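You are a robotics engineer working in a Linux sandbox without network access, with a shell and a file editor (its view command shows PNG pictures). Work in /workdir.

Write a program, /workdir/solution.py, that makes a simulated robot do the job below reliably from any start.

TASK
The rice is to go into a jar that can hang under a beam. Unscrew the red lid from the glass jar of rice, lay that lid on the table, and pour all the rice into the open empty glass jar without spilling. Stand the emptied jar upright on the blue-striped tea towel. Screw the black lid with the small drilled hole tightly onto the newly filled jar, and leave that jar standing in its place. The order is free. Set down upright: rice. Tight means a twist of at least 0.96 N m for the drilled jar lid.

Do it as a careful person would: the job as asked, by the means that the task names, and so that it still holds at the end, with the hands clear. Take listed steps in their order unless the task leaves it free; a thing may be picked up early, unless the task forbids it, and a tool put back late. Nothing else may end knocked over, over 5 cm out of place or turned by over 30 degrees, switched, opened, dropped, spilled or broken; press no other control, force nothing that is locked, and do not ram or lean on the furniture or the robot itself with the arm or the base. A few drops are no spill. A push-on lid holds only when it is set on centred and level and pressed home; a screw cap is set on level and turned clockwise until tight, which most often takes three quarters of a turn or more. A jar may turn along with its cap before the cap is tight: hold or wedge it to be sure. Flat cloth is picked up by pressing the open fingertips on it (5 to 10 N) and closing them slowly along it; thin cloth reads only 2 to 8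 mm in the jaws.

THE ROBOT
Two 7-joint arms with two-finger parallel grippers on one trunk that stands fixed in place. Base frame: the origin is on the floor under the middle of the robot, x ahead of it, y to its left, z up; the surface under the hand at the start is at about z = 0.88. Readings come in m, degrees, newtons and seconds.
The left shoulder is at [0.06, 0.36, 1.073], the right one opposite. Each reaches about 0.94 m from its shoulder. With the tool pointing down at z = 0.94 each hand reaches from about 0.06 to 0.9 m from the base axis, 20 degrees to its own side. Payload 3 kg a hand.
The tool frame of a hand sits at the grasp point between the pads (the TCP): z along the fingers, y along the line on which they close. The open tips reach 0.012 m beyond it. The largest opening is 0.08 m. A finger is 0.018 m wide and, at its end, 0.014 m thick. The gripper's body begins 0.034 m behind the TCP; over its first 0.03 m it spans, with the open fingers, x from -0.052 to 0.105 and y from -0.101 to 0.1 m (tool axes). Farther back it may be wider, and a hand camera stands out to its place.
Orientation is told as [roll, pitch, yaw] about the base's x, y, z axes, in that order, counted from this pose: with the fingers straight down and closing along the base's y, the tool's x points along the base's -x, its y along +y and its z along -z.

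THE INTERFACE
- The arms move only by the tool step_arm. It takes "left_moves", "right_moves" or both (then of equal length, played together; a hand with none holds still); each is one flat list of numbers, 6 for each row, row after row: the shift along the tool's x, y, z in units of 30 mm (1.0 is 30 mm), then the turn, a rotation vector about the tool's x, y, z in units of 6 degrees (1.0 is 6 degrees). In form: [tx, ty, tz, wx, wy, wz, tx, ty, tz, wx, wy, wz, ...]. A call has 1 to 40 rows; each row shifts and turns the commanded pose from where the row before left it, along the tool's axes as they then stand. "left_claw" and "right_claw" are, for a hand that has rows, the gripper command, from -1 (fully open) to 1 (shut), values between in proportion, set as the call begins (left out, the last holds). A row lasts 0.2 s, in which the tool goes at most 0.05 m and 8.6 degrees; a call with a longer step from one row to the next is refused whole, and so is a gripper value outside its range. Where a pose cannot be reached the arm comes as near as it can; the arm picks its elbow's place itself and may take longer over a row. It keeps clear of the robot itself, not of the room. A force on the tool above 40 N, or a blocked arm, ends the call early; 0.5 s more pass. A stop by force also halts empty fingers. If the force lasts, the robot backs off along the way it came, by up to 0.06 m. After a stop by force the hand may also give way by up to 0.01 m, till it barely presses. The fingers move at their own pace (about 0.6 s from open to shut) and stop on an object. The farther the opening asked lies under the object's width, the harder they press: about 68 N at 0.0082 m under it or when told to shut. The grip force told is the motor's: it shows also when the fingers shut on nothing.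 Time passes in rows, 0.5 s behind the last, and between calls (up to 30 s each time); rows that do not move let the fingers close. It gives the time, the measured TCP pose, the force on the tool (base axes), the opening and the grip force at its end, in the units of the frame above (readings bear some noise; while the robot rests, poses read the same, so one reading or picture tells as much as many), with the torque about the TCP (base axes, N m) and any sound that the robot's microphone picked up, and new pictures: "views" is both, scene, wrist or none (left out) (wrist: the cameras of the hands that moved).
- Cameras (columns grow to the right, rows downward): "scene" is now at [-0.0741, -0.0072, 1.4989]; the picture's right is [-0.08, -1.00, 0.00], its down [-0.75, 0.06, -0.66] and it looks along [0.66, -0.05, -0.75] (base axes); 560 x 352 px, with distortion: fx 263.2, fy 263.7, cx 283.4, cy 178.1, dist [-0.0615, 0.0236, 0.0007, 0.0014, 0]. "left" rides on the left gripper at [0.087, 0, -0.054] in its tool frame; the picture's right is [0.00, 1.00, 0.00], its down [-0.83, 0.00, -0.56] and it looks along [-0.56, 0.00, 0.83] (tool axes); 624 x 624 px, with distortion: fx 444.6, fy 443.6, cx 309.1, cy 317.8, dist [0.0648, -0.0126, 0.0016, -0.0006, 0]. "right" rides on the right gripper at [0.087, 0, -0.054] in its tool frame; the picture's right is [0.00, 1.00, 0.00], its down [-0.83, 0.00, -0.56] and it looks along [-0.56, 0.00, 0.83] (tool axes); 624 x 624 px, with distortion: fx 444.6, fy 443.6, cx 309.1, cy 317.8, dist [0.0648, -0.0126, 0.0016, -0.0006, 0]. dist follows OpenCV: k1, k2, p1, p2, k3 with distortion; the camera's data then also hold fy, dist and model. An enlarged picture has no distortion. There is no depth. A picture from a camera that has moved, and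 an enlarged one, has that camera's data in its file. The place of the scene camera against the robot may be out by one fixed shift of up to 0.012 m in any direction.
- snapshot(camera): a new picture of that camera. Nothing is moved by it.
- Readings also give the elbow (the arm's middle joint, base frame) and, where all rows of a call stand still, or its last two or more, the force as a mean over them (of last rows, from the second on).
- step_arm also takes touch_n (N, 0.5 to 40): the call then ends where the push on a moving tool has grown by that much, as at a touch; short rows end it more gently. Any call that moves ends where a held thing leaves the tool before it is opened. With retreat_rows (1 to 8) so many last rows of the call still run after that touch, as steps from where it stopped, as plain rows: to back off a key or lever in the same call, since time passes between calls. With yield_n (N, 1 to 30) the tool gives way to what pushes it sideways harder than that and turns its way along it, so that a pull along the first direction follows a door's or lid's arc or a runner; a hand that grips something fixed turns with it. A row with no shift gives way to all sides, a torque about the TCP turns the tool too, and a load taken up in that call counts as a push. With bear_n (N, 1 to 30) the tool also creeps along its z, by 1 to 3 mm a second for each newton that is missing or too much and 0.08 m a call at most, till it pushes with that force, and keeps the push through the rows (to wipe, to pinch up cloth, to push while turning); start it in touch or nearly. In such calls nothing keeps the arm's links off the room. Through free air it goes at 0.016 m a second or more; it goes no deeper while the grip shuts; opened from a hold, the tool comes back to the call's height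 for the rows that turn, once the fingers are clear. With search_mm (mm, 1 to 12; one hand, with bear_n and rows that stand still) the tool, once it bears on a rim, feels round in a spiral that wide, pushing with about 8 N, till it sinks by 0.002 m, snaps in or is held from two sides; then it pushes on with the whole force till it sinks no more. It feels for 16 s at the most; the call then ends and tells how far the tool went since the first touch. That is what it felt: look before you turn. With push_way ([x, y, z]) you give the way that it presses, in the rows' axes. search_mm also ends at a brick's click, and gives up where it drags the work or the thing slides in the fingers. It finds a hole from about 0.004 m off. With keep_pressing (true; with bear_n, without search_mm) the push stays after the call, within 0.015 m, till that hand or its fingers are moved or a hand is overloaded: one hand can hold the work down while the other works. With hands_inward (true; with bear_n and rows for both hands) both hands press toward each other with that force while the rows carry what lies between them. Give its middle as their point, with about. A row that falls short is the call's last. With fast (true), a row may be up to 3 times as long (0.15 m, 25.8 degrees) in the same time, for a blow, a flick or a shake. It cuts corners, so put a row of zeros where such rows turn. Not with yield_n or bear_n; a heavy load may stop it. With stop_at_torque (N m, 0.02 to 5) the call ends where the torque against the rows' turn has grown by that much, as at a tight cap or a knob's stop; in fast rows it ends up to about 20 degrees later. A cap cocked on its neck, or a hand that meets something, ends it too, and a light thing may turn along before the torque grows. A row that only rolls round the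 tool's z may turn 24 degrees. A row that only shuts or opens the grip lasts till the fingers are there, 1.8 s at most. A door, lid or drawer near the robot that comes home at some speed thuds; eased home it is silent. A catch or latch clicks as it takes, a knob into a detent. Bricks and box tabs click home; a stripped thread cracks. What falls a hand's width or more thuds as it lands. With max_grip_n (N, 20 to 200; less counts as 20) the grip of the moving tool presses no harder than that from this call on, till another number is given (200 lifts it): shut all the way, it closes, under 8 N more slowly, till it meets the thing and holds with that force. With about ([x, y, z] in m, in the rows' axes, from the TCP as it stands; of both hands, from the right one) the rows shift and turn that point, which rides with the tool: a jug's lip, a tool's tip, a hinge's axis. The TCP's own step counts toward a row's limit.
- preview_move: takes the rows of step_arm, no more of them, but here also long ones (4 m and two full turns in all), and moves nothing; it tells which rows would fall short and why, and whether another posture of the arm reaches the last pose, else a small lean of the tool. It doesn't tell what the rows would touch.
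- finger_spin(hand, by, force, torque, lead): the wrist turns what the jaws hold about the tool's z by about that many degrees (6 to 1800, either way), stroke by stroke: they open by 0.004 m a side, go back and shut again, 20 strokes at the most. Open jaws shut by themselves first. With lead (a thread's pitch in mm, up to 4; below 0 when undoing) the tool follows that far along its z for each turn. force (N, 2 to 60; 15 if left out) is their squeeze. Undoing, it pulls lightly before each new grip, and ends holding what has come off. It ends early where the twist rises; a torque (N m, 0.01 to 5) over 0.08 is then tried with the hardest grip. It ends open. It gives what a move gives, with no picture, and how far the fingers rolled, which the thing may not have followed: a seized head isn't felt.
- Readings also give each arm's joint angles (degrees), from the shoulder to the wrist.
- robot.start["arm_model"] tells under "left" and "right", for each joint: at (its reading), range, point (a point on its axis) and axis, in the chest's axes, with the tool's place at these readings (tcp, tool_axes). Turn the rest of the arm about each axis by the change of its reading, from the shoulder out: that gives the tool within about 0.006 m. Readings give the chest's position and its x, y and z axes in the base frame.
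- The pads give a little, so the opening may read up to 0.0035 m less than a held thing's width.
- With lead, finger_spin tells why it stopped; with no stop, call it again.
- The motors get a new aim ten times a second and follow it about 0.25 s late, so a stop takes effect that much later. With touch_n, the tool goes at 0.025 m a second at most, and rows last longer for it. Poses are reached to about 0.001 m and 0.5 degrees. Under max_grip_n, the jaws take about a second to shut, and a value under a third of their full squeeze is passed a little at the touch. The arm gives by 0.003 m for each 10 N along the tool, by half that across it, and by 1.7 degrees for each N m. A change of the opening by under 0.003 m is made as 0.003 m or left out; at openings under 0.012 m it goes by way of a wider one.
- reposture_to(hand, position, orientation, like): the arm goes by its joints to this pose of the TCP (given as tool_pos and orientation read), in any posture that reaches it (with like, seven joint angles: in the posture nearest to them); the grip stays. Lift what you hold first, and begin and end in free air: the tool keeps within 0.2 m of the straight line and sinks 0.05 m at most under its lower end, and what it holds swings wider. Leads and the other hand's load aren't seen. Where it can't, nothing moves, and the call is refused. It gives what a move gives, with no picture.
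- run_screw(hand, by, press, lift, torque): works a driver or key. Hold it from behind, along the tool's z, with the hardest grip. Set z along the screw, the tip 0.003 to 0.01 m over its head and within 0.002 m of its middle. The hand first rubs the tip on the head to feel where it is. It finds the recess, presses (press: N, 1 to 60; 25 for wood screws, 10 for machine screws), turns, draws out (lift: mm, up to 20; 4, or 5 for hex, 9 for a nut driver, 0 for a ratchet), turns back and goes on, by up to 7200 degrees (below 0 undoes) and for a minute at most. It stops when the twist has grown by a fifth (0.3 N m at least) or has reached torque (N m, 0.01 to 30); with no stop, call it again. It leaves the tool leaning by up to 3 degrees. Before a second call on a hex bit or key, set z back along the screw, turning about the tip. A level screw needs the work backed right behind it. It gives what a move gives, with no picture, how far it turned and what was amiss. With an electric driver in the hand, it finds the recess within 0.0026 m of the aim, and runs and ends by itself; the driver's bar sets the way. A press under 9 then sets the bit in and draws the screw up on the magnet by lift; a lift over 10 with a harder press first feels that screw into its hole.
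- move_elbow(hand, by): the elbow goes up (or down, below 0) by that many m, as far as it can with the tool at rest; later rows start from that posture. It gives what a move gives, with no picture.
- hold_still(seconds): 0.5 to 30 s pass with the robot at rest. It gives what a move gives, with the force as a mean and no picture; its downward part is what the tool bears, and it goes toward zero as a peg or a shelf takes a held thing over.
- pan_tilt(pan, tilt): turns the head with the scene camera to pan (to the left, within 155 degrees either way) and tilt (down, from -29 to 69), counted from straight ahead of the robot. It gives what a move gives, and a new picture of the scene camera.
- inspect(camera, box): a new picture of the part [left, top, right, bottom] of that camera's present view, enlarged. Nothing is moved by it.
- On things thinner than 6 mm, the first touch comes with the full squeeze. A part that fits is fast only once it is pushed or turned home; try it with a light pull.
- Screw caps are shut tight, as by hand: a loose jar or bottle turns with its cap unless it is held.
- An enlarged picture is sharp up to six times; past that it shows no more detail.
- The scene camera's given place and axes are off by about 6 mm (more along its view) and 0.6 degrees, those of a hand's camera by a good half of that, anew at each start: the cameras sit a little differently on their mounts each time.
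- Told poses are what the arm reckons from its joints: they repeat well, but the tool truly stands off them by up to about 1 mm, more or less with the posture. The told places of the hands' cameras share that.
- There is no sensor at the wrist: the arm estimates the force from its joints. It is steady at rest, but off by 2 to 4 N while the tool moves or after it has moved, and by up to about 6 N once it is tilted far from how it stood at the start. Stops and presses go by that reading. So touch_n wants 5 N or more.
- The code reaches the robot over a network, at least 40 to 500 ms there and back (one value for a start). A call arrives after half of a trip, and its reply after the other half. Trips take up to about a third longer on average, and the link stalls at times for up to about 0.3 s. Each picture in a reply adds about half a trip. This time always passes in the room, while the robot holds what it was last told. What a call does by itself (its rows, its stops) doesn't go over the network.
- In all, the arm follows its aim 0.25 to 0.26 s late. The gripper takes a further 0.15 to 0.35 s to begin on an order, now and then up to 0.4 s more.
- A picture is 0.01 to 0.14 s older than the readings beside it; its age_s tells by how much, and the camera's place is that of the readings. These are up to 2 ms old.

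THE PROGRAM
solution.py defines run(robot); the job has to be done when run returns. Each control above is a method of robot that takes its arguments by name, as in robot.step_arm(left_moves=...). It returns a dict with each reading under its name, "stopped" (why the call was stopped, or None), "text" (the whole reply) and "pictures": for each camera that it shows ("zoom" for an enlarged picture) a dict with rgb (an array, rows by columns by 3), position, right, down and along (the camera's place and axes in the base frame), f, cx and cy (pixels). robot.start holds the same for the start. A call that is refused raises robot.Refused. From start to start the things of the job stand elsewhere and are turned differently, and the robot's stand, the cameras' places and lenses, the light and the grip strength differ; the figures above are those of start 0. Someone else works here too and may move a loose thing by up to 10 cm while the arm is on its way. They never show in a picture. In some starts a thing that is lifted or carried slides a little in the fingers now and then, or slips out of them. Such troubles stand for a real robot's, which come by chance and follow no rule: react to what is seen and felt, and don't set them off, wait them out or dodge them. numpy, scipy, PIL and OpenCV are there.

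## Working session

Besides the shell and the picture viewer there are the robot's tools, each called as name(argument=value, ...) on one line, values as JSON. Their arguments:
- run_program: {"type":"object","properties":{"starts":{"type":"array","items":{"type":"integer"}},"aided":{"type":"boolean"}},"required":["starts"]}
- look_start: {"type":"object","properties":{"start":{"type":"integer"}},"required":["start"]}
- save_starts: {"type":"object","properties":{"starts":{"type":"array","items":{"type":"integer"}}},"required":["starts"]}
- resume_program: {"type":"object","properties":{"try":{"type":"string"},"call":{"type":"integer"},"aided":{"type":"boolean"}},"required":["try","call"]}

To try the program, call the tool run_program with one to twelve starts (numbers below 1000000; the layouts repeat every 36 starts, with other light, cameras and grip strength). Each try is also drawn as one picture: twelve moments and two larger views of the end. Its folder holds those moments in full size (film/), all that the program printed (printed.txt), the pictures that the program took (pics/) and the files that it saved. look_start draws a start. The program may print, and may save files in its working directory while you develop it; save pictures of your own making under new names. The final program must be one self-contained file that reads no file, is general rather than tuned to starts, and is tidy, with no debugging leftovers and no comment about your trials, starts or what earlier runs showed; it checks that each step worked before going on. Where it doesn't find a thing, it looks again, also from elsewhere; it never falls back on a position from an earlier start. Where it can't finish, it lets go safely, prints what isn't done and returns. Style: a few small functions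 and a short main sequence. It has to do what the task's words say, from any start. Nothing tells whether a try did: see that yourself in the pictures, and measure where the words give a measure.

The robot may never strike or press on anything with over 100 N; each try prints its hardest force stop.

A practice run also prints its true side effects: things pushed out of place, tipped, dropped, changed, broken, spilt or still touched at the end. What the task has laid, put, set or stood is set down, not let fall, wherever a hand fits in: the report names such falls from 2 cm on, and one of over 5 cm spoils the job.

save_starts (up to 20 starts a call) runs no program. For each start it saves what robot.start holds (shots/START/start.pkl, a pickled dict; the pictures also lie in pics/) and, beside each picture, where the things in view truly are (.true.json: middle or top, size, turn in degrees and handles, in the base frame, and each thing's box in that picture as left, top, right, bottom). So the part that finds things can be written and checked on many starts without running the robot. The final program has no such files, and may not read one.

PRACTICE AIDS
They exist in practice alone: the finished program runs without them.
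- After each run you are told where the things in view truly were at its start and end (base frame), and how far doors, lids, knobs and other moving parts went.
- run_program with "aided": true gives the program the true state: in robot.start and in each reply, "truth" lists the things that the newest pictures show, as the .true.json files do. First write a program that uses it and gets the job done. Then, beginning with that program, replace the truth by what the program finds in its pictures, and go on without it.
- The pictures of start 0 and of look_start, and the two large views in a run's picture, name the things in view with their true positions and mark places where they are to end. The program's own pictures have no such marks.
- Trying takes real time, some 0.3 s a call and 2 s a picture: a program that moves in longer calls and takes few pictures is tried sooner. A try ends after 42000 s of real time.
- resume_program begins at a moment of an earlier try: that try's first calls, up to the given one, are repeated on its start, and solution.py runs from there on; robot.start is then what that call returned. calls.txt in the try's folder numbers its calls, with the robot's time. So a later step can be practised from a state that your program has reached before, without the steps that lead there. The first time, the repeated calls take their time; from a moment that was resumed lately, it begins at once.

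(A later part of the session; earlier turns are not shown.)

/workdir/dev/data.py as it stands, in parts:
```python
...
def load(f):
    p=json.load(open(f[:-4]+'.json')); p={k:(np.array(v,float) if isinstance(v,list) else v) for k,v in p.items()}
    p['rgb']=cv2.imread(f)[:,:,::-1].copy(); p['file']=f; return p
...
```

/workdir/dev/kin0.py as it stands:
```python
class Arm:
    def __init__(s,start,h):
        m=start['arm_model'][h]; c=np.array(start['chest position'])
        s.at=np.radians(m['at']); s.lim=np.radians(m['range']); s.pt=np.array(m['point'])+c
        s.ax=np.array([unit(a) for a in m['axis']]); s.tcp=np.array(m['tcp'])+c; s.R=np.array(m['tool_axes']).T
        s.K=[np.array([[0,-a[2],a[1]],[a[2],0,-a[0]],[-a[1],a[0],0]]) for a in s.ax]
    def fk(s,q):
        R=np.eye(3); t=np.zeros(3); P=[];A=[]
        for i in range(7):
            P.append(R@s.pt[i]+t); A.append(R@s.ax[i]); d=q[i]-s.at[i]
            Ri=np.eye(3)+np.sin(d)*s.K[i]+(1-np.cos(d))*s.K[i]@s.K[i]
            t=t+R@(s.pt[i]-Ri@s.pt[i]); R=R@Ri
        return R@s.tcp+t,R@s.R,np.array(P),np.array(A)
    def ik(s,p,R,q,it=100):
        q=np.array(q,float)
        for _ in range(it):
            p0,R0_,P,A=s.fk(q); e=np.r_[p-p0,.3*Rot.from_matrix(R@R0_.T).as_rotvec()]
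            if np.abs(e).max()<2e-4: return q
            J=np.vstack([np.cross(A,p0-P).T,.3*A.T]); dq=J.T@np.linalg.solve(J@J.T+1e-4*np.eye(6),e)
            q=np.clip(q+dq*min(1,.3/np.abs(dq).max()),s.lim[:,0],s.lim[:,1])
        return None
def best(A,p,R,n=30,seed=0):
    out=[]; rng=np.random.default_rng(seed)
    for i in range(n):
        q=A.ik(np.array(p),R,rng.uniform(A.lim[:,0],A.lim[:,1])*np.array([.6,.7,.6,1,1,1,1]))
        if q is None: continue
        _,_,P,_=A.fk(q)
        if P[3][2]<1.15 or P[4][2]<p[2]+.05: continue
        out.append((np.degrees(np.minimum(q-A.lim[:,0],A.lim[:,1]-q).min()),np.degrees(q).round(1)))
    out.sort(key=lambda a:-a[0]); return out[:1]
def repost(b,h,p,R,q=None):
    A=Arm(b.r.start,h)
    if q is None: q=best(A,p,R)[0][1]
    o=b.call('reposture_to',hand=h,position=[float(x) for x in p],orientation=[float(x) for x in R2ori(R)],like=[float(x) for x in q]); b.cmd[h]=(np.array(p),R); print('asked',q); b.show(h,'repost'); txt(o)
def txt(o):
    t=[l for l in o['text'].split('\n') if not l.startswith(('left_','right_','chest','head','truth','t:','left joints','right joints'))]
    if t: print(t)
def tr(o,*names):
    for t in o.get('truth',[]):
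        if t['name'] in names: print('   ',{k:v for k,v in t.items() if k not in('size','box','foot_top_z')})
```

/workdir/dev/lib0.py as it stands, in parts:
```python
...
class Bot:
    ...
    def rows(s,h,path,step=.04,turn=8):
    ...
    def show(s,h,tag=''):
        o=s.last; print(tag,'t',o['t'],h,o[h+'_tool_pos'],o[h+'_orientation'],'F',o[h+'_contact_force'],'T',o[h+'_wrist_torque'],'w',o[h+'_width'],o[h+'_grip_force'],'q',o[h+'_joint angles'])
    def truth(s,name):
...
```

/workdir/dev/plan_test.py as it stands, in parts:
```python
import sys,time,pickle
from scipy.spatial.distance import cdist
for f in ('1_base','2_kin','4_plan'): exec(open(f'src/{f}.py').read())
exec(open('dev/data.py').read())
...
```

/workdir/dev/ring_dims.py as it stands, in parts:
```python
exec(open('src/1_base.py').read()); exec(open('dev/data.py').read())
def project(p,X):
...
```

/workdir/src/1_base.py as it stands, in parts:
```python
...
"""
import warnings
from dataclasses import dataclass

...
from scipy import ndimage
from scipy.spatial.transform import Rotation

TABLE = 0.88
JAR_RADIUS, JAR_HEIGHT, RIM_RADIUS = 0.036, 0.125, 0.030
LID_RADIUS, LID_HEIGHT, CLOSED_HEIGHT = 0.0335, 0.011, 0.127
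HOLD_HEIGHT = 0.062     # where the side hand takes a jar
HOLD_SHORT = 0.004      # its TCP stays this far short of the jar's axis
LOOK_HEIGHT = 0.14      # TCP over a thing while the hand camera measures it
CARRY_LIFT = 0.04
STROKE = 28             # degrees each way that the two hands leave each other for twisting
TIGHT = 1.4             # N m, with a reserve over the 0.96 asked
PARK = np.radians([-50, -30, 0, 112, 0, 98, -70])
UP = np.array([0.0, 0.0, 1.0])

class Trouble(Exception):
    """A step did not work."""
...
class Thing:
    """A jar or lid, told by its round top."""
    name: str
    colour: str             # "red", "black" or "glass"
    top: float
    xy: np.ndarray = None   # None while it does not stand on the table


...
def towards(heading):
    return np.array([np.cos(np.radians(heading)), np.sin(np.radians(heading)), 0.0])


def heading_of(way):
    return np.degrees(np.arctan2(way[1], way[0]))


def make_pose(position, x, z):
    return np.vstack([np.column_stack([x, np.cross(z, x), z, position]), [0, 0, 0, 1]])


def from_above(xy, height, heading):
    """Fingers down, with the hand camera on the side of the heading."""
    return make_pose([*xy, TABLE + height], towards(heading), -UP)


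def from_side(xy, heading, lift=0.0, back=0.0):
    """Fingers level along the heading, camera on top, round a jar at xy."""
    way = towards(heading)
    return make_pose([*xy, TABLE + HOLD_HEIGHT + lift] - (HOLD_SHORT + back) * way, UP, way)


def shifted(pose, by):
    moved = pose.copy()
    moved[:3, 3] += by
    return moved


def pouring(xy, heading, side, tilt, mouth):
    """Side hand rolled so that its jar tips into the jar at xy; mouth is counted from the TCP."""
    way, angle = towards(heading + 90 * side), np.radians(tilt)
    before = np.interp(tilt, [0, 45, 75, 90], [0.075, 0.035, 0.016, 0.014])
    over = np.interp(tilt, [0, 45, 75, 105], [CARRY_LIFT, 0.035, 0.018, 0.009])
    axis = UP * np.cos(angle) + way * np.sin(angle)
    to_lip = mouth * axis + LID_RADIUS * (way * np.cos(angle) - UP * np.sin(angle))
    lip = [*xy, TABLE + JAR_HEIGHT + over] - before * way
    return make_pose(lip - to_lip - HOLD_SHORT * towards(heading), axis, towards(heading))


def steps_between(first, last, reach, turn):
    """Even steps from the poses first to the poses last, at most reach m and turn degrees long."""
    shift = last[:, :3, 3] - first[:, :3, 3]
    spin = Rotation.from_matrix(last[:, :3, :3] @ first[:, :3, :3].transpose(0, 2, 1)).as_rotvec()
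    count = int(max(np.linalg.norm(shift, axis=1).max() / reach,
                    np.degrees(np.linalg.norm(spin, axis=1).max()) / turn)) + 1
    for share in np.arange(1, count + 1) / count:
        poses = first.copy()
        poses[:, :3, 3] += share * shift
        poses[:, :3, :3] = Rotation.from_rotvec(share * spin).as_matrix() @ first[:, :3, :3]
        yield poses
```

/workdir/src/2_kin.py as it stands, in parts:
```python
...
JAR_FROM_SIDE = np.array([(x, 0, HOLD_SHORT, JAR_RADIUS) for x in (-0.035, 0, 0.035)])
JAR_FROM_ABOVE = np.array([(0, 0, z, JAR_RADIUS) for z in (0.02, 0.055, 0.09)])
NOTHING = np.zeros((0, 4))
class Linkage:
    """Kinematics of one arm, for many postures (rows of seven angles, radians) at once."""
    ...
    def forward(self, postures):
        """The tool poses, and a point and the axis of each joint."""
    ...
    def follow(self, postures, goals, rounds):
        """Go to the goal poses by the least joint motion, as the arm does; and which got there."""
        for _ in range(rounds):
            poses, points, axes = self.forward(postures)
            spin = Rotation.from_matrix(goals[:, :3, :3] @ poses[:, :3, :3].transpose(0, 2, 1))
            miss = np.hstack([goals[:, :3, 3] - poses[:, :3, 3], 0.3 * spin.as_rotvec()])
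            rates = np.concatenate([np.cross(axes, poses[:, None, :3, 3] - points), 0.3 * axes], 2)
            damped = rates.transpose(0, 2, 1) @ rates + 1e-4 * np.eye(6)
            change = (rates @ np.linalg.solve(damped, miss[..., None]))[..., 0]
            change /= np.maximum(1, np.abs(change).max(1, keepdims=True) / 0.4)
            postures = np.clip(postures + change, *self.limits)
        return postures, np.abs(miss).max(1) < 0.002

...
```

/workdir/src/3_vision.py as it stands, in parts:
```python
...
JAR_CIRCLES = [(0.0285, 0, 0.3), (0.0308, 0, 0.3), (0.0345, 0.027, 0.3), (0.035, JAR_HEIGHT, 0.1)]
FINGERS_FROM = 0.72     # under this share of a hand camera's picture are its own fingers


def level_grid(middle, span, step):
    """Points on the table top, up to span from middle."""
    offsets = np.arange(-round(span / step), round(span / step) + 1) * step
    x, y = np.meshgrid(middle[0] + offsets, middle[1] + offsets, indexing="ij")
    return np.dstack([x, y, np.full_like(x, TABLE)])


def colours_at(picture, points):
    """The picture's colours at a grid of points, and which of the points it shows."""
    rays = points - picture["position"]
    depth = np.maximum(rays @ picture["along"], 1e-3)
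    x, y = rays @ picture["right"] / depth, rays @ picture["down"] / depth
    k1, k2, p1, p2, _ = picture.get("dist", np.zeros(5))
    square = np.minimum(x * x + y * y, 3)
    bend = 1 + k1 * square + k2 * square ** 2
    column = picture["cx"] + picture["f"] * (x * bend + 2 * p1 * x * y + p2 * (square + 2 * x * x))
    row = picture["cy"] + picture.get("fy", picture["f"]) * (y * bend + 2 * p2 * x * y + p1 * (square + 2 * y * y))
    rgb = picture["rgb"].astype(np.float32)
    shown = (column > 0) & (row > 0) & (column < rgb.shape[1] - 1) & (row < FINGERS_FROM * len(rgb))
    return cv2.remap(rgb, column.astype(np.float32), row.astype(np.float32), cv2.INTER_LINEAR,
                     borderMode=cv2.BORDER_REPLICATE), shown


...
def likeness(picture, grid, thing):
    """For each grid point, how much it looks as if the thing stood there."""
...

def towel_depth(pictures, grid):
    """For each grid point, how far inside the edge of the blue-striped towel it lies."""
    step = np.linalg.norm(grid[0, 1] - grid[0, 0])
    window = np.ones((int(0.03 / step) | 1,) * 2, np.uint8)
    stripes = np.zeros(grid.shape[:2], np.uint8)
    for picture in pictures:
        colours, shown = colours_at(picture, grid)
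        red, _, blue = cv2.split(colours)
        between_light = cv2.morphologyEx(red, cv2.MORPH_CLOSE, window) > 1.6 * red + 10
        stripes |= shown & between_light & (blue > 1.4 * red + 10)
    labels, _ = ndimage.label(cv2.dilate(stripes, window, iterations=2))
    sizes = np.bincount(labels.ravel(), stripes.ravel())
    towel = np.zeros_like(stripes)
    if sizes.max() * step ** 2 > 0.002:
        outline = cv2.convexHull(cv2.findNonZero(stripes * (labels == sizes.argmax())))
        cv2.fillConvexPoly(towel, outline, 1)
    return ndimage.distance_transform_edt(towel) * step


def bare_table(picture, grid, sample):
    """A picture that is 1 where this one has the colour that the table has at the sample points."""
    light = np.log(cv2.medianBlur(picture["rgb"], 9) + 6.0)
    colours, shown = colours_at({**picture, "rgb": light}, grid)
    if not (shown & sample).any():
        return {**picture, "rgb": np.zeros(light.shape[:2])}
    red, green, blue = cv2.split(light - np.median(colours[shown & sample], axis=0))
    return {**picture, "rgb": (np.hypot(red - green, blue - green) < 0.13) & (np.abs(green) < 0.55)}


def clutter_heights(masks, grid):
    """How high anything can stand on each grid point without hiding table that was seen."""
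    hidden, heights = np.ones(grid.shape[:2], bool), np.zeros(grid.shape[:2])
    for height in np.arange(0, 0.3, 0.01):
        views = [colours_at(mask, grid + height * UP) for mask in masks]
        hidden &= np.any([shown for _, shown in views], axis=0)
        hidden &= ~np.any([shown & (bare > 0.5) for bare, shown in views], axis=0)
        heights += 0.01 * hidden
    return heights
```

View /workdir/dev/v.png

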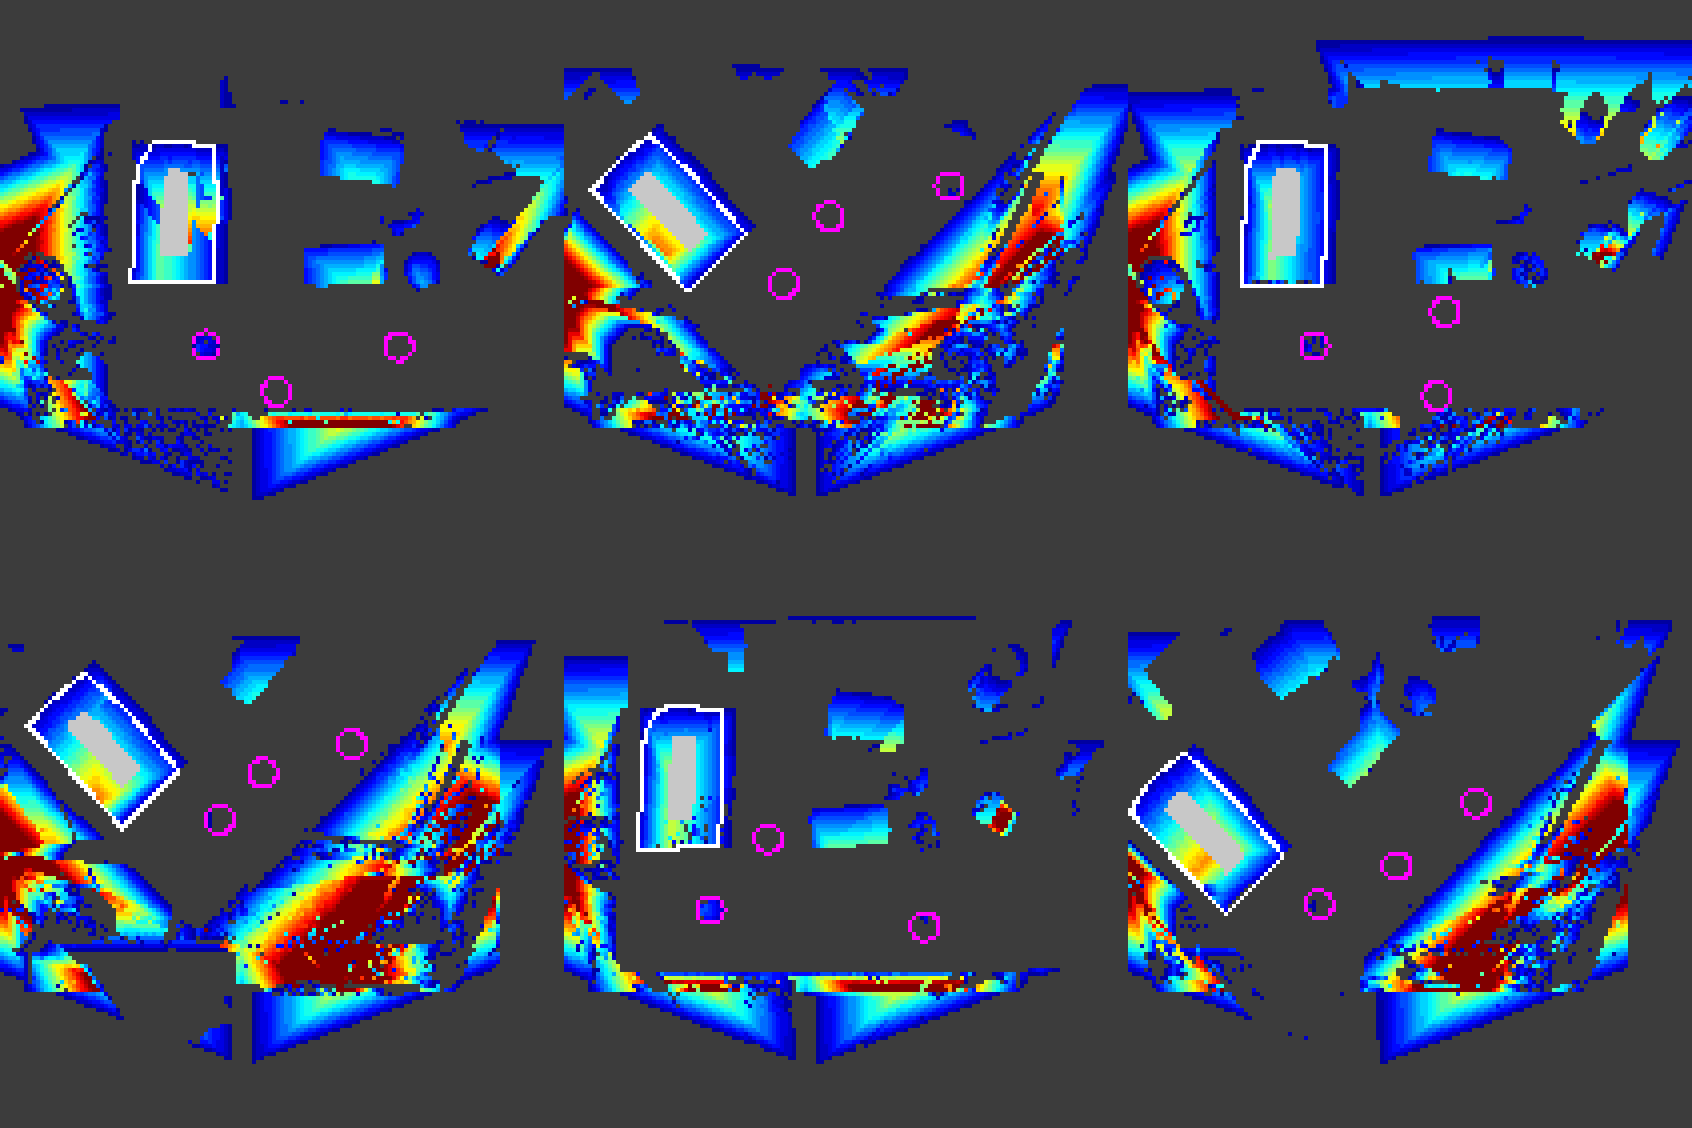

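```bash
cd /workdir && grep -v "^ *$" runs/010_start23/printed.txt | grep -v "^\['stops" | cut -c1-230 | sed -n '32,70p'; grep -n "pull\|STOP" runs/009_start23/printed.txt | cut -c1-250 | head; sed -n '/^def run/,$p' runs/009_start23/solution.py | cut -c1-260
```

```text
(2, 0) 195.6 [0.3551, 0.0268, 1.0024] [0.0, 0.1, -60.2] [-4.1, 4.9, 11.5] [-0.05, -0.11, 0.46] 0.0677 [2.2, 3.5, -1.1] [-0.01, 0.21, -0.13]
(2, 1) 196.8 [0.3557, 0.0267, 1.0023] [-0.1, 0.2, -72.9] [-3.6, 2.0, 8.3] [-0.02, -0.05, 1.23] 0.0677 [3.7, 3.9, -1.5] [0.08, 0.24, -0.86]
(2, 2) 198.5 [0.3553, 0.0267, 1.0016] [0.0, -0.2, -86.9] [-1.5, -2.0, 5.9] [0.03, -0.1, 1.16] 0.0663 [5.2, 3.6, -0.7] [-0.1, 0.24, -1.01]
(2, 3) 199.9 [0.3551, 0.0272, 1.0015] [0.0, -0.2, -95.0] [-4.6, 2.1, 0.0] [-0.47, -0.35, -0.28] 0.066 [4.9, 2.6, -1.8] [0.43, 0.56, 0.45]
    {'name': 'jam jar', 'centre': [0.355, 0.027, 0.943], 'yaw': -5.0, 'tilt': 0}
    {'name': 'drilled jar lid', 'centre': [0.355, 0.027, 1.001], 'yaw': 160.0, 'tilt': 0}
2:STOP stopped in row 1 (left hand): the force on the tool changed by as much as was asked; the commanded pose now lies on the row's line
def run(robot):
    b=Bot(robot); print('arm_model' in robot.start)
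    jar=np.array([.376,-.255,.88]); jam=np.array([.355,.027,.88]); H=.057
    b.go('left',[.26,-.1,1.1],down(-60))
    b.go('left',[.26,-.1,.91]); b.go('left',[.26,-.1,.885],touch_n=6); b.show('left'); b.grip('left',-1,n=2)
    b.go('left',[.26,-.1,1.15]); b.go('left',[.36,.2,1.2],down(0)); 
    b.go('right',jar+[0,0,.21]); b.call('hold_still',seconds=1); b.show('right')
    Rs=side(105)
    def pose(t):
        R=Rs@rot([0,0,1],-t); d=-Rs[:,1]
        lip=jam+[0,0,.125]-.014*d+[0,0,.008+.021*max(0,1/np.tan(np.radians(max(t,35))))]
        return lip-R@np.array([.125-H,-.033,.004]),R
    p,R=pose(45); b.go('right',p+[0,0,.06],Rs); b.go('right',p+[0,0,.03],R); b.go('right',p,R); b.show('right')
    b.call('pan_tilt',pan=5,tilt=50)
    t=45
    for t1 in (75,85,95,102,110,118,126,135,150):
        b.path('right',[pose(a) for a in np.linspace(t,t1,max(2,int((t1-t)/1.)+1))[1:]]); t=t1
        o=b.call('hold_still',seconds=1); b.show('right',t)
        o=b.call('inspect',camera='scene',box=[235,120,335,220]); tr(o,'rice jar','jam jar','rice')
        if t1 in(95,118,150): b.call('snapshot',camera='right')
    b.path('right',[pose(a) for a in np.linspace(t,45,15)[1:]]); b.go('right',p+[0,0,.06],Rs,views='both')
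```

```bash
cd /workdir && python3 - <<'E'
s=open('src/1_base.py').read()
s=s.replace("from scipy.spatial.transform","from scipy.spatial.distance import cdist\nfrom scipy.spatial.transform")
s=s.replace("PARK = np.radians([-50, -30, 0, 112, 0, 98, -70])\n","""REST = np.radians([-25, -12, 0, 92, 0, 100, -115])      # hand high at its side, camera looking inward
LOOKOUTS = np.radians([[50, -46, 0, 116, 0, 110, 50], [35, -15, 0, 92, 0, 105, 5]])
""")
s=s.replace("""    xy: np.ndarray = None   # None while it does not stand on the table
""","""    xy: np.ndarray = None   # None while it does not stand on the table
""")
s=s[:s.index('def steps_between')]+'''def spin_between(first, last):
    return Rotation.from_matrix(last[..., :3, :3] @ np.swapaxes(first[..., :3, :3], -1, -2)).as_rotvec()


def blend(first, last, share):
    """The pose, or poses, that share of the way from first to last."""
    poses = first + share * (last - first)
    poses[..., :3, :3] = Rotation.from_rotvec(share * spin_between(first, last)).as_matrix() @ first[..., :3, :3]
    return poses


def shares(first, last, reach, turn):
    """Even shares of the way from first to last, in steps of at most reach m and turn degrees."""
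    length = np.linalg.norm((last - first)[..., :3, 3], axis=-1).max()
    angle = np.degrees(np.linalg.norm(spin_between(first, last), axis=-1).max())
    count = int(max(length / reach, angle / turn)) + 1
    return np.arange(1, count + 1) / count


def ways(first, last):
    """Legs from one pose to another: straight, round either side, or over the top."""
    across = towards(heading_of((last - first)[:3, 3]) + 90)
    early, late = blend(first, last, 0.3), blend(first, last, 0.7)
    legs = [[first, shifted(early, k * across), shifted(late, k * across), last] for k in (0, -0.12, 0.12)]
    return legs + [[first, shifted(first, 0.11 * UP), shifted(last, 0.11 * UP), last]]


'''
open('src/1_base.py','w').write(s)
s=open('src/2_kin.py').read()
s=s.replace('''            spin = Rotation.from_matrix(goals[:, :3, :3] @ poses[:, :3, :3].transpose(0, 2, 1))
            miss = np.hstack([goals[:, :3, 3] - poses[:, :3, 3], 0.3 * spin.as_rotvec()])
''','''            miss = np.hstack([(goals - poses)[:, :3, 3], 0.3 * spin_between(poses, goals)])
''')
s+='''class Arm:
    """One arm with its gripper and camera."""

    def __init__(self, robot, hand, readings):
        self.robot, self.hand, self.readings = robot, hand, readings
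        self.links = Linkage(readings["arm_model"][hand], readings["chest position"])
        self.camera_error = np.zeros(2)     # along the tool's x and y
        self.load = None                    # the thing that it carries

    def read(self, name):
        return np.array(self.readings[f"{self.hand}_{name}"])

    @property
    def pose(self):
        axes = Rotation.from_euler("xyz", self.read("orientation"), degrees=True).as_matrix()
        return make_pose(self.read("tool_pos"), -axes[:, 0], -axes[:, 2])

    @property
    def posture(self):
        return np.radians(self.read("joint angles"))

    @property
    def holds(self):
        """Whether the jaws are shut on something as wide as a jar or a lid."""
        return 0.055 < self.read("width") < 0.075

    def call(self, control, **arguments):
        """Run a control; return whether it ended at the touch or torque that was asked for."""
        reply = getattr(self.robot, control)(**arguments)
        self.readings.update(reply)
        if self.load and not self.holds:
            lost, self.load = self.load, None
            raise Trouble(f"the {lost.name} slipped out of the hand")
        if reply["stopped"] and "was asked" not in reply["stopped"] or "out of reach" in reply["text"]:
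            raise Trouble(f"the {self.hand} arm did not get through: {reply['stopped'] or 'out of reach'}")
        return bool(reply["stopped"])

    def step(self, rows, **options):
        return any(self.call("step_arm", **{f"{self.hand}_moves": np.ravel(rows[i:i + 40]).tolist()}, **options)
                   for i in range(0, len(rows), 40))

    def move(self, *goals, reach=0.02, turn=5, **options):
        """Go straight from pose to pose, by at most reach m and turn degrees a row."""
        poses = [self.pose]
        for goal in goals:
            poses += [blend(poses[-1], goal, share) for share in shares(poses[-1], goal, reach, turn)]
        changes = np.linalg.inv(poses[:-1]) @ poses[1:]
        turns = Rotation.from_matrix(changes[:, :3, :3]).as_rotvec(degrees=True)
        return self.step(np.hstack([changes[:, :3, 3] / 0.03, turns / 6]), **options)

    def grip(self, shut):
        if not shut:
            self.load = None
        self.step(np.zeros((5, 6)), **{f"{self.hand}_claw": 1 if shut else -1})
        if shut and not self.holds:
            raise Trouble(f"the {self.hand} hand shut on nothing")

    def touch_down(self, height):
        """Sink until something stops the hand, as expected with the TCP at about this height."""
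        if self.pose[2, 3] > TABLE + height + 0.03:
            self.move(shifted(self.pose, (TABLE + height + 0.025 - self.pose[2, 3]) * UP), touch_n=15)
        for _ in range(6):
            before = self.pose
            if not self.move(shifted(before, (TABLE + height - 0.012 - before[2, 3]) * UP), reach=0.003, touch_n=6):
                break
            if before[2, 3] - self.pose[2, 3] < 0.0015:
                return self.pose[2, 3] - TABLE - height
        raise Trouble(f"the {self.hand} hand felt nothing under it")

    def travel(self, goal, room):
        """Go by the joints to a posture, straight or by way of a higher one, whichever is clearest."""
        here, middle = self.posture, (self.posture + goal) / 2
        vias = [middle + np.radians([0, -lean, 0, -lean, 0, 0, 0]) for lean in (0, 12, 25)] + [REST, *LOOKOUTS]
        via = min(vias, key=lambda via: room.risk(np.vstack([np.linspace(here, via, 15), np.linspace(via, goal, 15)])))
        for first, last in ((here, via), (via, goal)):
            for posture in np.linspace(first, last, int(np.abs(last - first).max() / 0.8) + 2)[1:]:
                pose = self.links.forward(posture[None])[0][0]
                angles = Rotation.from_matrix(pose[:3, :3] * [-1, 1, -1]).as_euler("xyz", degrees=True)
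                self.call("reposture_to", hand=self.hand, position=pose[:3, 3].tolist(),
                          orientation=angles.tolist(), like=np.degrees(posture).tolist())

    def picture(self):
        picture = self.robot.snapshot(camera=self.hand)["pictures"][self.hand]
        return {**picture, "position": picture["position"] - self.pose[:3, :2] @ self.camera_error}


'''
open('src/2_kin.py','w').write(s)

s=open('src/3_vision.py').read()
s=s.replace("row < FINGERS_FROM * len(rgb))","row < rgb.shape[0] - 1)").replace("FINGERS_FROM = 0.72     # under this share of a hand camera's picture are its own fingers\n","")
s=s[:s.index('def bare_table')]+'''def bare_table(picture, grid, sample):
    """The picture above the fingers, true where it has the table's colour at the sample points."""
    light = np.log(cv2.medianBlur(picture["rgb"][:int(0.72 * len(picture["rgb"]))], 9) + 6.0)
    colours, shown = colours_at({**picture, "rgb": light}, grid)
    if not (shown & sample).any():
        return None
    red, green, blue = cv2.split(light - np.median(colours[shown & sample], axis=0))
    return {**picture, "rgb": (np.hypot(red - green, blue - green) < 0.13) & (np.abs(green) < 0.55)}


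def votes(masks, points):
    """How many of the masks show each point, and how many show bare table behind it."""
    views = [colours_at(mask, points) for mask in masks]
    return sum(shown for _, shown in views), sum(shown & (bare > 0.5) for bare, shown in views)


def hull(mask):
    filled = np.zeros(mask.shape, np.uint8)
    if mask.any():
        cv2.fillConvexPoly(filled, cv2.convexHull(cv2.findNonZero(mask.astype(np.uint8))), 1)
    return filled > 0


def largest_part(mask):
    labels, _ = ndimage.label(mask)
    return mask & (labels == np.bincount(labels.ravel(), mask.ravel()).argmax())


def inside(mask, step):
    """How far inside the mask each of its points lies."""
    return ndimage.distance_transform_edt(mask) * step


class Table:
    """What is known of the table: the things of the job, the towel, free places and clutter."""

    MIDDLE, STEP = (0.5, -0.1), 0.01

    def __init__(self, things):
        self.things = things
        self.grid = level_grid(self.MIDDLE, 0.7, self.STEP)
        self.towel = self.free = np.zeros(self.grid.shape[:2])
        self.set_clutter(np.where(self.grid[..., 0] > 0.3, 0.27, 0.13))

    def standing(self, but=()):
        return [thing for thing in self.things if thing.xy is not None and thing not in but]

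    def distance_to_things(self, grid, but=()):
        places = [thing.xy for thing in self.standing(but)] + [(np.inf, np.inf)]
        return cdist(grid[..., :2].reshape(-1, 2), places).min(1).reshape(grid.shape[:2])

    def guesses(self, pictures, thing):
        """The likeliest places of a thing, by the two pictures that show it best."""
        grid = level_grid(self.MIDDLE, 0.5, 0.00125)
        scores = np.sort([ndimage.maximum_filter(likeness(picture, grid, thing), 9) for picture in pictures], 0)
        score = cv2.blur(scores[-2:].mean(0), (7, 7)) * (self.distance_to_things(grid, [thing]) > 0.06)
        for _ in range(3):
            xy, _ = peak(grid, score)
            yield xy
            score *= np.linalg.norm(grid[..., :2] - xy, axis=-1) > 0.06

    def see_towel(self, pictures):
        self.towel = towel_depth(pictures, level_grid(self.MIDDLE, 0.7, self.STEP / 4))[::4, ::4]

    def see_clutter(self, pictures):
        """Anything may stand as high as it can without hiding bare table that was seen."""
        near = self.distance_to_things(self.grid)
        masks = [bare_table(picture, self.grid, (near > 0.05) & (near < 0.1)) for picture in pictures]
        masks = [mask for mask in masks if mask]
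        shown, bare = votes(masks, self.grid)
        self.free = inside(largest_part((bare > 0.5 * shown) | (near < 0.05)), self.STEP)
        hidden = (inside(~hull(self.free > 0.05), self.STEP) < 0.03) & (near > 0.05)
        hidden &= inside(self.towel == 0, self.STEP) > 0.05
        heights = np.zeros(hidden.shape)
        for height in np.arange(0, 0.27, self.STEP):
            shown, bare = votes(masks, self.grid + height * UP)
            hidden &= (shown > 0) & (bare == 0)
            heights += self.STEP * hidden
        self.set_clutter(np.maximum(heights, ndimage.maximum_filter(heights * (heights > 0.2), 11)))

    def set_clutter(self, heights):
        self.heights = heights
        self.space = inside(heights[..., None] <= np.arange(40) * self.STEP, self.STEP)

    def clutter_gap(self, points):
        cells = np.round((points - self.grid[0, 0]) / self.STEP).astype(int)
        return self.space[tuple(np.moveaxis(np.clip(cells, 0, np.array(self.space.shape) - 1), -1, 0))]

    def spots(self, allowed, near, count):
        """Allowed places, well apart, the nearest to a point first."""
        places, chosen = self.grid[allowed][:, :2], []
        for place in places[np.argsort(np.linalg.norm(places - near, axis=1))]:
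            if len(chosen) < count and all(np.linalg.norm(place - other) > 0.06 for other in chosen):
                chosen.append(place)
        return chosen

    def free_spots(self, near, count, but=()):
        return self.spots((self.free > 0.07) & (self.distance_to_things(self.grid, but) > 0.13), near, count)

    def towel_spots(self):
        return self.spots(self.towel > 0.8 * self.towel.max(), (0, 0), 3)


'''
s=s.replace('''    labels, _ = ndimage.label(cv2.dilate(stripes, window, iterations=2))
    sizes = np.bincount(labels.ravel(), stripes.ravel())
    towel = np.zeros_like(stripes)
    if sizes.max() * step ** 2 > 0.002:
        outline = cv2.convexHull(cv2.findNonZero(stripes * (labels == sizes.argmax())))
        cv2.fillConvexPoly(towel, outline, 1)
    return ndimage.distance_transform_edt(towel) * step
''','''    return inside(hull(largest_part(cv2.dilate(stripes, window, iterations=2) > 0) & (stripes > 0)), step)
''')
open('src/3_vision.py','w').write(s)
E
cat > src/4_plan.py <<'E'
# ---------------------------------------------------------------- planning

FOREARM = 6     # the first ball beyond the elbow
MAST = np.array([(-0.15, 0, z, 0.1) for z in np.arange(1.0, 1.6, 0.1)])
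ARM_BASES = np.array([(0.06, y, z, 0.1) for y in (-0.36, 0.36) for z in (0.87, 0.97, 1.07)])


class Room:
    """All that one arm has to keep clear of: the table, what stands on it, and the other arm's balls."""

    def __init__(self, links, table, other, but=()):
        self.links, self.table, self.things = links, table, table.standing(but)
        self.robot = np.vstack([MAST, ARM_BASES, other])

    def gaps(self, postures, load=NOTHING):
        """The free space round each ball of the forearm, the hand and its load."""
        balls = self.links.balls(postures, load)[:, FOREARM:]
        centres = balls[..., :3]
        gaps = np.minimum(centres[..., 2] - TABLE + 0.012, self.table.clutter_gap(centres))
        for thing in self.things:
            beside = np.linalg.norm(centres[..., :2] - thing.xy, axis=-1) - JAR_RADIUS
            gaps = np.minimum(gaps, np.maximum(beside, centres[..., 2] - TABLE - thing.top))
        apart = cdist(centres.reshape(-1, 3), self.robot[:, :3]) - self.robot[:, 3]
        return np.minimum(gaps, apart.min(1).reshape(gaps.shape)) - balls[..., 3]

    def risk(self, postures):
        """How near things and how long a way through these postures is."""
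        if np.any((postures < self.links.limits[0]) | (postures > self.links.limits[1])):
            return np.inf
        length = np.linalg.norm(np.diff(postures, axis=0), axis=1).sum()
        return np.exp(-self.gaps(postures).min(0) / 0.02).sum() + 0.1 * length


@dataclass
class Plan:
    """Legs of tool poses for one arm, with the posture at the end of each."""
    legs: list
    postures: list
    cost: float = 0.0


def begin(room, poses):
    """Plans that start at one of these poses, in the various postures that reach it."""
    seeds = np.radians([(a, b, 0, 110, c, 110, d) for a, b in ((-40, 30), (20, -20), (20, 30), (80, 0))
                        for c in (-90, 0, 90) for d in (-140, 40)])
    goals = np.repeat(poses, len(seeds), axis=0)
    postures, reached = room.links.follow(np.tile(seeds, (len(poses), 1)), goals, 25)
    return [Plan([[goal]], [posture]) for goal, posture in zip(goals[reached], postures[reached])]


def extend(plans, choices, room, load=NOTHING, keep=60):
    """Add each leg of choices(last pose) to each plan; return those that are clear, the best first."""
    tries = [(plan, leg) for plan in plans for leg in choices(plan.legs[-1][-1])]
    if not tries:
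        return []
    keys = np.array([[plan.legs[-1][-1], *leg] for plan, leg in tries])
    postures, costs = np.array([plan.postures[-1] for plan, _ in tries]), np.array([plan.cost for plan, _ in tries])
    gaps, spare = room.gaps(postures, load), np.full(postures.shape, np.inf)
    live, (low, high) = np.arange(len(tries)), room.links.limits
    for first, last in zip(keys.swapaxes(0, 1), keys.swapaxes(0, 1)[1:]):
        for share in shares(first, last, 0.04, 15):
            moved, reached = room.links.follow(postures[live], blend(first[live], last[live], share), 3)
            costs[live] += 0.5 * np.linalg.norm(moved - postures[live], axis=1)
            postures[live] = moved
            gaps[live] = np.minimum(gaps[live], room.gaps(moved, load))
            spare[live] = np.minimum(spare[live], np.minimum(moved - low, high - moved))
            live = live[reached & (gaps[live].min(1) > 0) & (spare[live].min(1) > 0.05)]
            if not len(live):
                return []
    costs += np.exp(-gaps / 0.02).sum(1) + 4 * np.exp(-spare / 0.15).sum(1)
    best = {}
    for i in live[np.argsort(costs[live])]:
        plan, leg = tries[i]
        best.setdefault(tuple(np.round(postures[i] / 0.3)), Plan(plan.legs + [leg], plan.postures + [postures[i]], costs[i]))
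    return list(best.values())[:keep]


def plan_pour(plans, room, xy, mouth=JAR_HEIGHT - HOLD_HEIGHT):
    """Add two legs: carry the held jar beside the one at xy, and tip it over that one and back."""
    def carry(pose):
        lifted = shifted(pose, (TABLE + HOLD_HEIGHT + CARRY_LIFT - pose[2, 3]) * UP)
        return [way for turn in range(-90, 91, 30) for side in (-1, 1)
                for way in ways(lifted, pouring(xy, heading_of(pose[:3, 2]) + turn, side, 0, mouth))]

    def tip(pose):
        side = -np.sign(pose[:2, 1] @ (xy - pose[:2, 3]))
        return [[pouring(xy, heading_of(pose[:3, 2]), side, tilt, mouth) for tilt in [*TILTS, *TILTS[-2::-1]]]]

    return extend(extend(plans, carry, room, JAR_FROM_SIDE, keep=300), tip, room)


def plan_stand(plans, room, spots):
    """Add two legs: carry the held jar over one of the spots, and set it down and draw back."""
    def carry(pose):
        lifted = shifted(pose, (TABLE + HOLD_HEIGHT + CARRY_LIFT - pose[2, 3]) * UP)
        return [way for spot in spots for turn in range(-90, 91, 30)
                for way in ways(lifted, from_side(spot, heading_of(pose[:3, 2]) + turn, CARRY_LIFT))]

    def leave(pose):
        down = shifted(pose, -CARRY_LIFT * UP)
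        return [[down, *drawing_back(down)]]

    return extend(extend(plans[:30], carry, room, JAR_FROM_SIDE, keep=200), leave, room)


def plan_grasp(room, xy):
    """Plans for taking a jar from the side: come down behind it, then forward."""
    def approach(pose):
        heading = heading_of(pose[:3, 2])
        return [[from_side(xy, heading, back=STANDOFF), from_side(xy, heading)]]

    return extend(begin(room, [from_side(xy, heading, 0.16, STANDOFF) for heading in range(0, 360, 15)]), approach, room)


def plan_reach(room, thing, headings=range(0, 360, 30), turn=0):
    """Plans for looking at a thing from above and coming down on it, free to turn each way."""
    def descend(pose):
        heading = heading_of(pose[:3, 0])
        return [[from_above(thing.xy, thing.top + height, heading + k * turn)
                 for height, k in ((LOOK_HEIGHT, 1), (LOOK_HEIGHT, -1), (0.02, -1), (0.02, 1), (0.003, 0))]]

    return extend(begin(room, [from_above(thing.xy, thing.top + LOOK_HEIGHT, h) for h in headings]), descend, room)


def plan_carry(plans, room, spots, height, load):
    """Add two legs: carry a thing held from above, at this height when it stands, to a spot, and leave it."""
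    def carry(pose):
        lifted = shifted(pose, max(0, TABLE + height + CARRY_LIFT - pose[2, 3]) * UP)
        return [way for spot in spots for turn in range(-90, 91, 45)
                for way in ways(lifted, from_above(spot, lifted[2, 3] - TABLE, heading_of(pose[:3, 0]) + turn))]

    def leave(pose):
        down = shifted(pose, (TABLE + height - pose[2, 3]) * UP)
        return [[down, shifted(down, LOOK_HEIGHT * UP)]]

    return extend(extend(plans[:20], carry, room, load), leave, room)


E
python3 - <<'E'
s=open('/workdir/src/1_base.py').read()
s=s.replace("CARRY_LIFT = 0.04\n","STANDOFF = 0.07         # the side hand comes down this far behind a jar\nCARRY_LIFT = 0.04\nTILTS = list(range(0, 151, 15))\n")
s=s.replace('''def pouring(''','''def drawing_back(pose):
    """Poses that take an open hand off a thing: back along the fingers, then up."""
    back = shifted(pose, -STANDOFF * pose[:3, 2])
    return [back, shifted(back, max(0.07, TABLE + 0.22 - back[2, 3]) * UP)]


def pouring(''')
open('/workdir/src/1_base.py','w').write(s)
E
cat > src/5_job.py <<'E'
# ---------------------------------------------------------------- the job

def first(plans, what):
    if not plans:
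        raise Trouble(f"there is no clear way to {what}")
    return plans[0]


class Job:
    """The two arms, the things on the table, and what is done with them."""

    def __init__(self, robot):
        readings = dict(robot.start)
        self.arms = [Arm(robot, hand, readings) for hand in ("left", "right")]
        self.rice_jar = Thing("rice jar", "red", CLOSED_HEIGHT)
        self.new_jar = Thing("second jar", "glass", JAR_HEIGHT)
        self.red_lid = Thing("red lid", "red", LID_HEIGHT)
        self.black_lid = Thing("black lid", "black", LID_HEIGHT)
        self.table = Table([self.rice_jar, self.new_jar, self.red_lid, self.black_lid])
        self.pictures = [robot.start["pictures"][arm.hand] for arm in self.arms]
        self.new_jar_place = None
        self.holder = None

    # ---- moving about

    def other(self, arm):
        return self.arms[arm is self.arms[0]]

    def carrier(self, thing):
        return next((arm for arm in self.arms if arm.load is thing), None)

    def room(self, arm, but=(), other_postures=None):
        other = self.other(arm)
        postures = other.posture[None] if other_postures is None else np.array(other_postures)
        return Room(arm.links, self.table, np.vstack(other.links.balls(postures)), but)

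    def here(self, arm):
        return [Plan([[arm.pose]], [arm.posture])]

    def travel(self, arm, posture):
        if np.abs(arm.posture - posture).max() > 0.12:
            arm.travel(posture, self.room(arm))

    def start_plan(self, arm, plan):
        self.travel(arm, plan.postures[0])
        arm.move(plan.legs[0][0])

    def rest(self, arm):
        """Let go of whatever stands on the table and take the hand out of the way."""
        if arm.read("width") < 0.078 and not arm.load:
            arm.grip(False)
        if arm.pose[2, 3] < TABLE + 0.2:
            arm.move(*drawing_back(arm.pose))
        self.travel(arm, REST)

    def withdraw(self):
        """Rest the hands, the upper one first; one that carries a jar stays where it is."""
        for arm in sorted(self.arms, key=lambda arm: arm.pose[2, 2]):
            if arm.load not in (self.rice_jar, self.new_jar):
                self.rest(arm)

    # ---- looking

    def look(self, arm, thing):
        """Measure a thing in a new picture; return how far it is from where it was thought to be."""
        grid = level_grid(thing.xy, 0.16, 0.0005)
        score = likeness(arm.picture(), grid, thing)
        score *= self.table.distance_to_things(grid, [thing]) > 0.05
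        xy, match = peak(grid, score)
        if match < 0.35:
            thing.xy = None
            raise Trouble(f"the {thing.name} is not where it was")
        shift, thing.xy = np.linalg.norm(xy - thing.xy), xy
        return shift

    def confirm(self, arm, thing, slack=0.012):
        if self.look(arm, thing) > slack:
            raise Trouble(f"the {thing.name} has moved")

    def survey(self, lookout):
        """Take pictures of the table from the side and from a lookout with each free hand."""
        for arm in self.arms:
            if arm.load not in (self.rice_jar, self.new_jar):
                self.rest(self.other(arm))
                self.travel(arm, lookout)
                self.pictures.append(arm.picture())
                self.rest(arm)
                self.pictures.append(arm.picture())

    def hover(self, thing, arms, turn=0):
        """Bring the hand that reaches a thing best over it."""
        plans = [(plan, arm) for arm in arms
                 for plan in plan_reach(self.room(arm, [thing], [REST]), thing, turn=turn)[:1]]
        plan, arm = first(sorted(plans, key=lambda pair: pair[0].cost), f"reach the {thing.name}")
        self.rest(self.other(arm))
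        self.start_plan(arm, plan)
        return arm

    def find(self, thing):
        """Search the table for a thing that has no known place, and check each guess from nearby."""
        for lookout in LOOKOUTS:
            if thing.xy is None:
                self.pictures = []
                self.survey(lookout)
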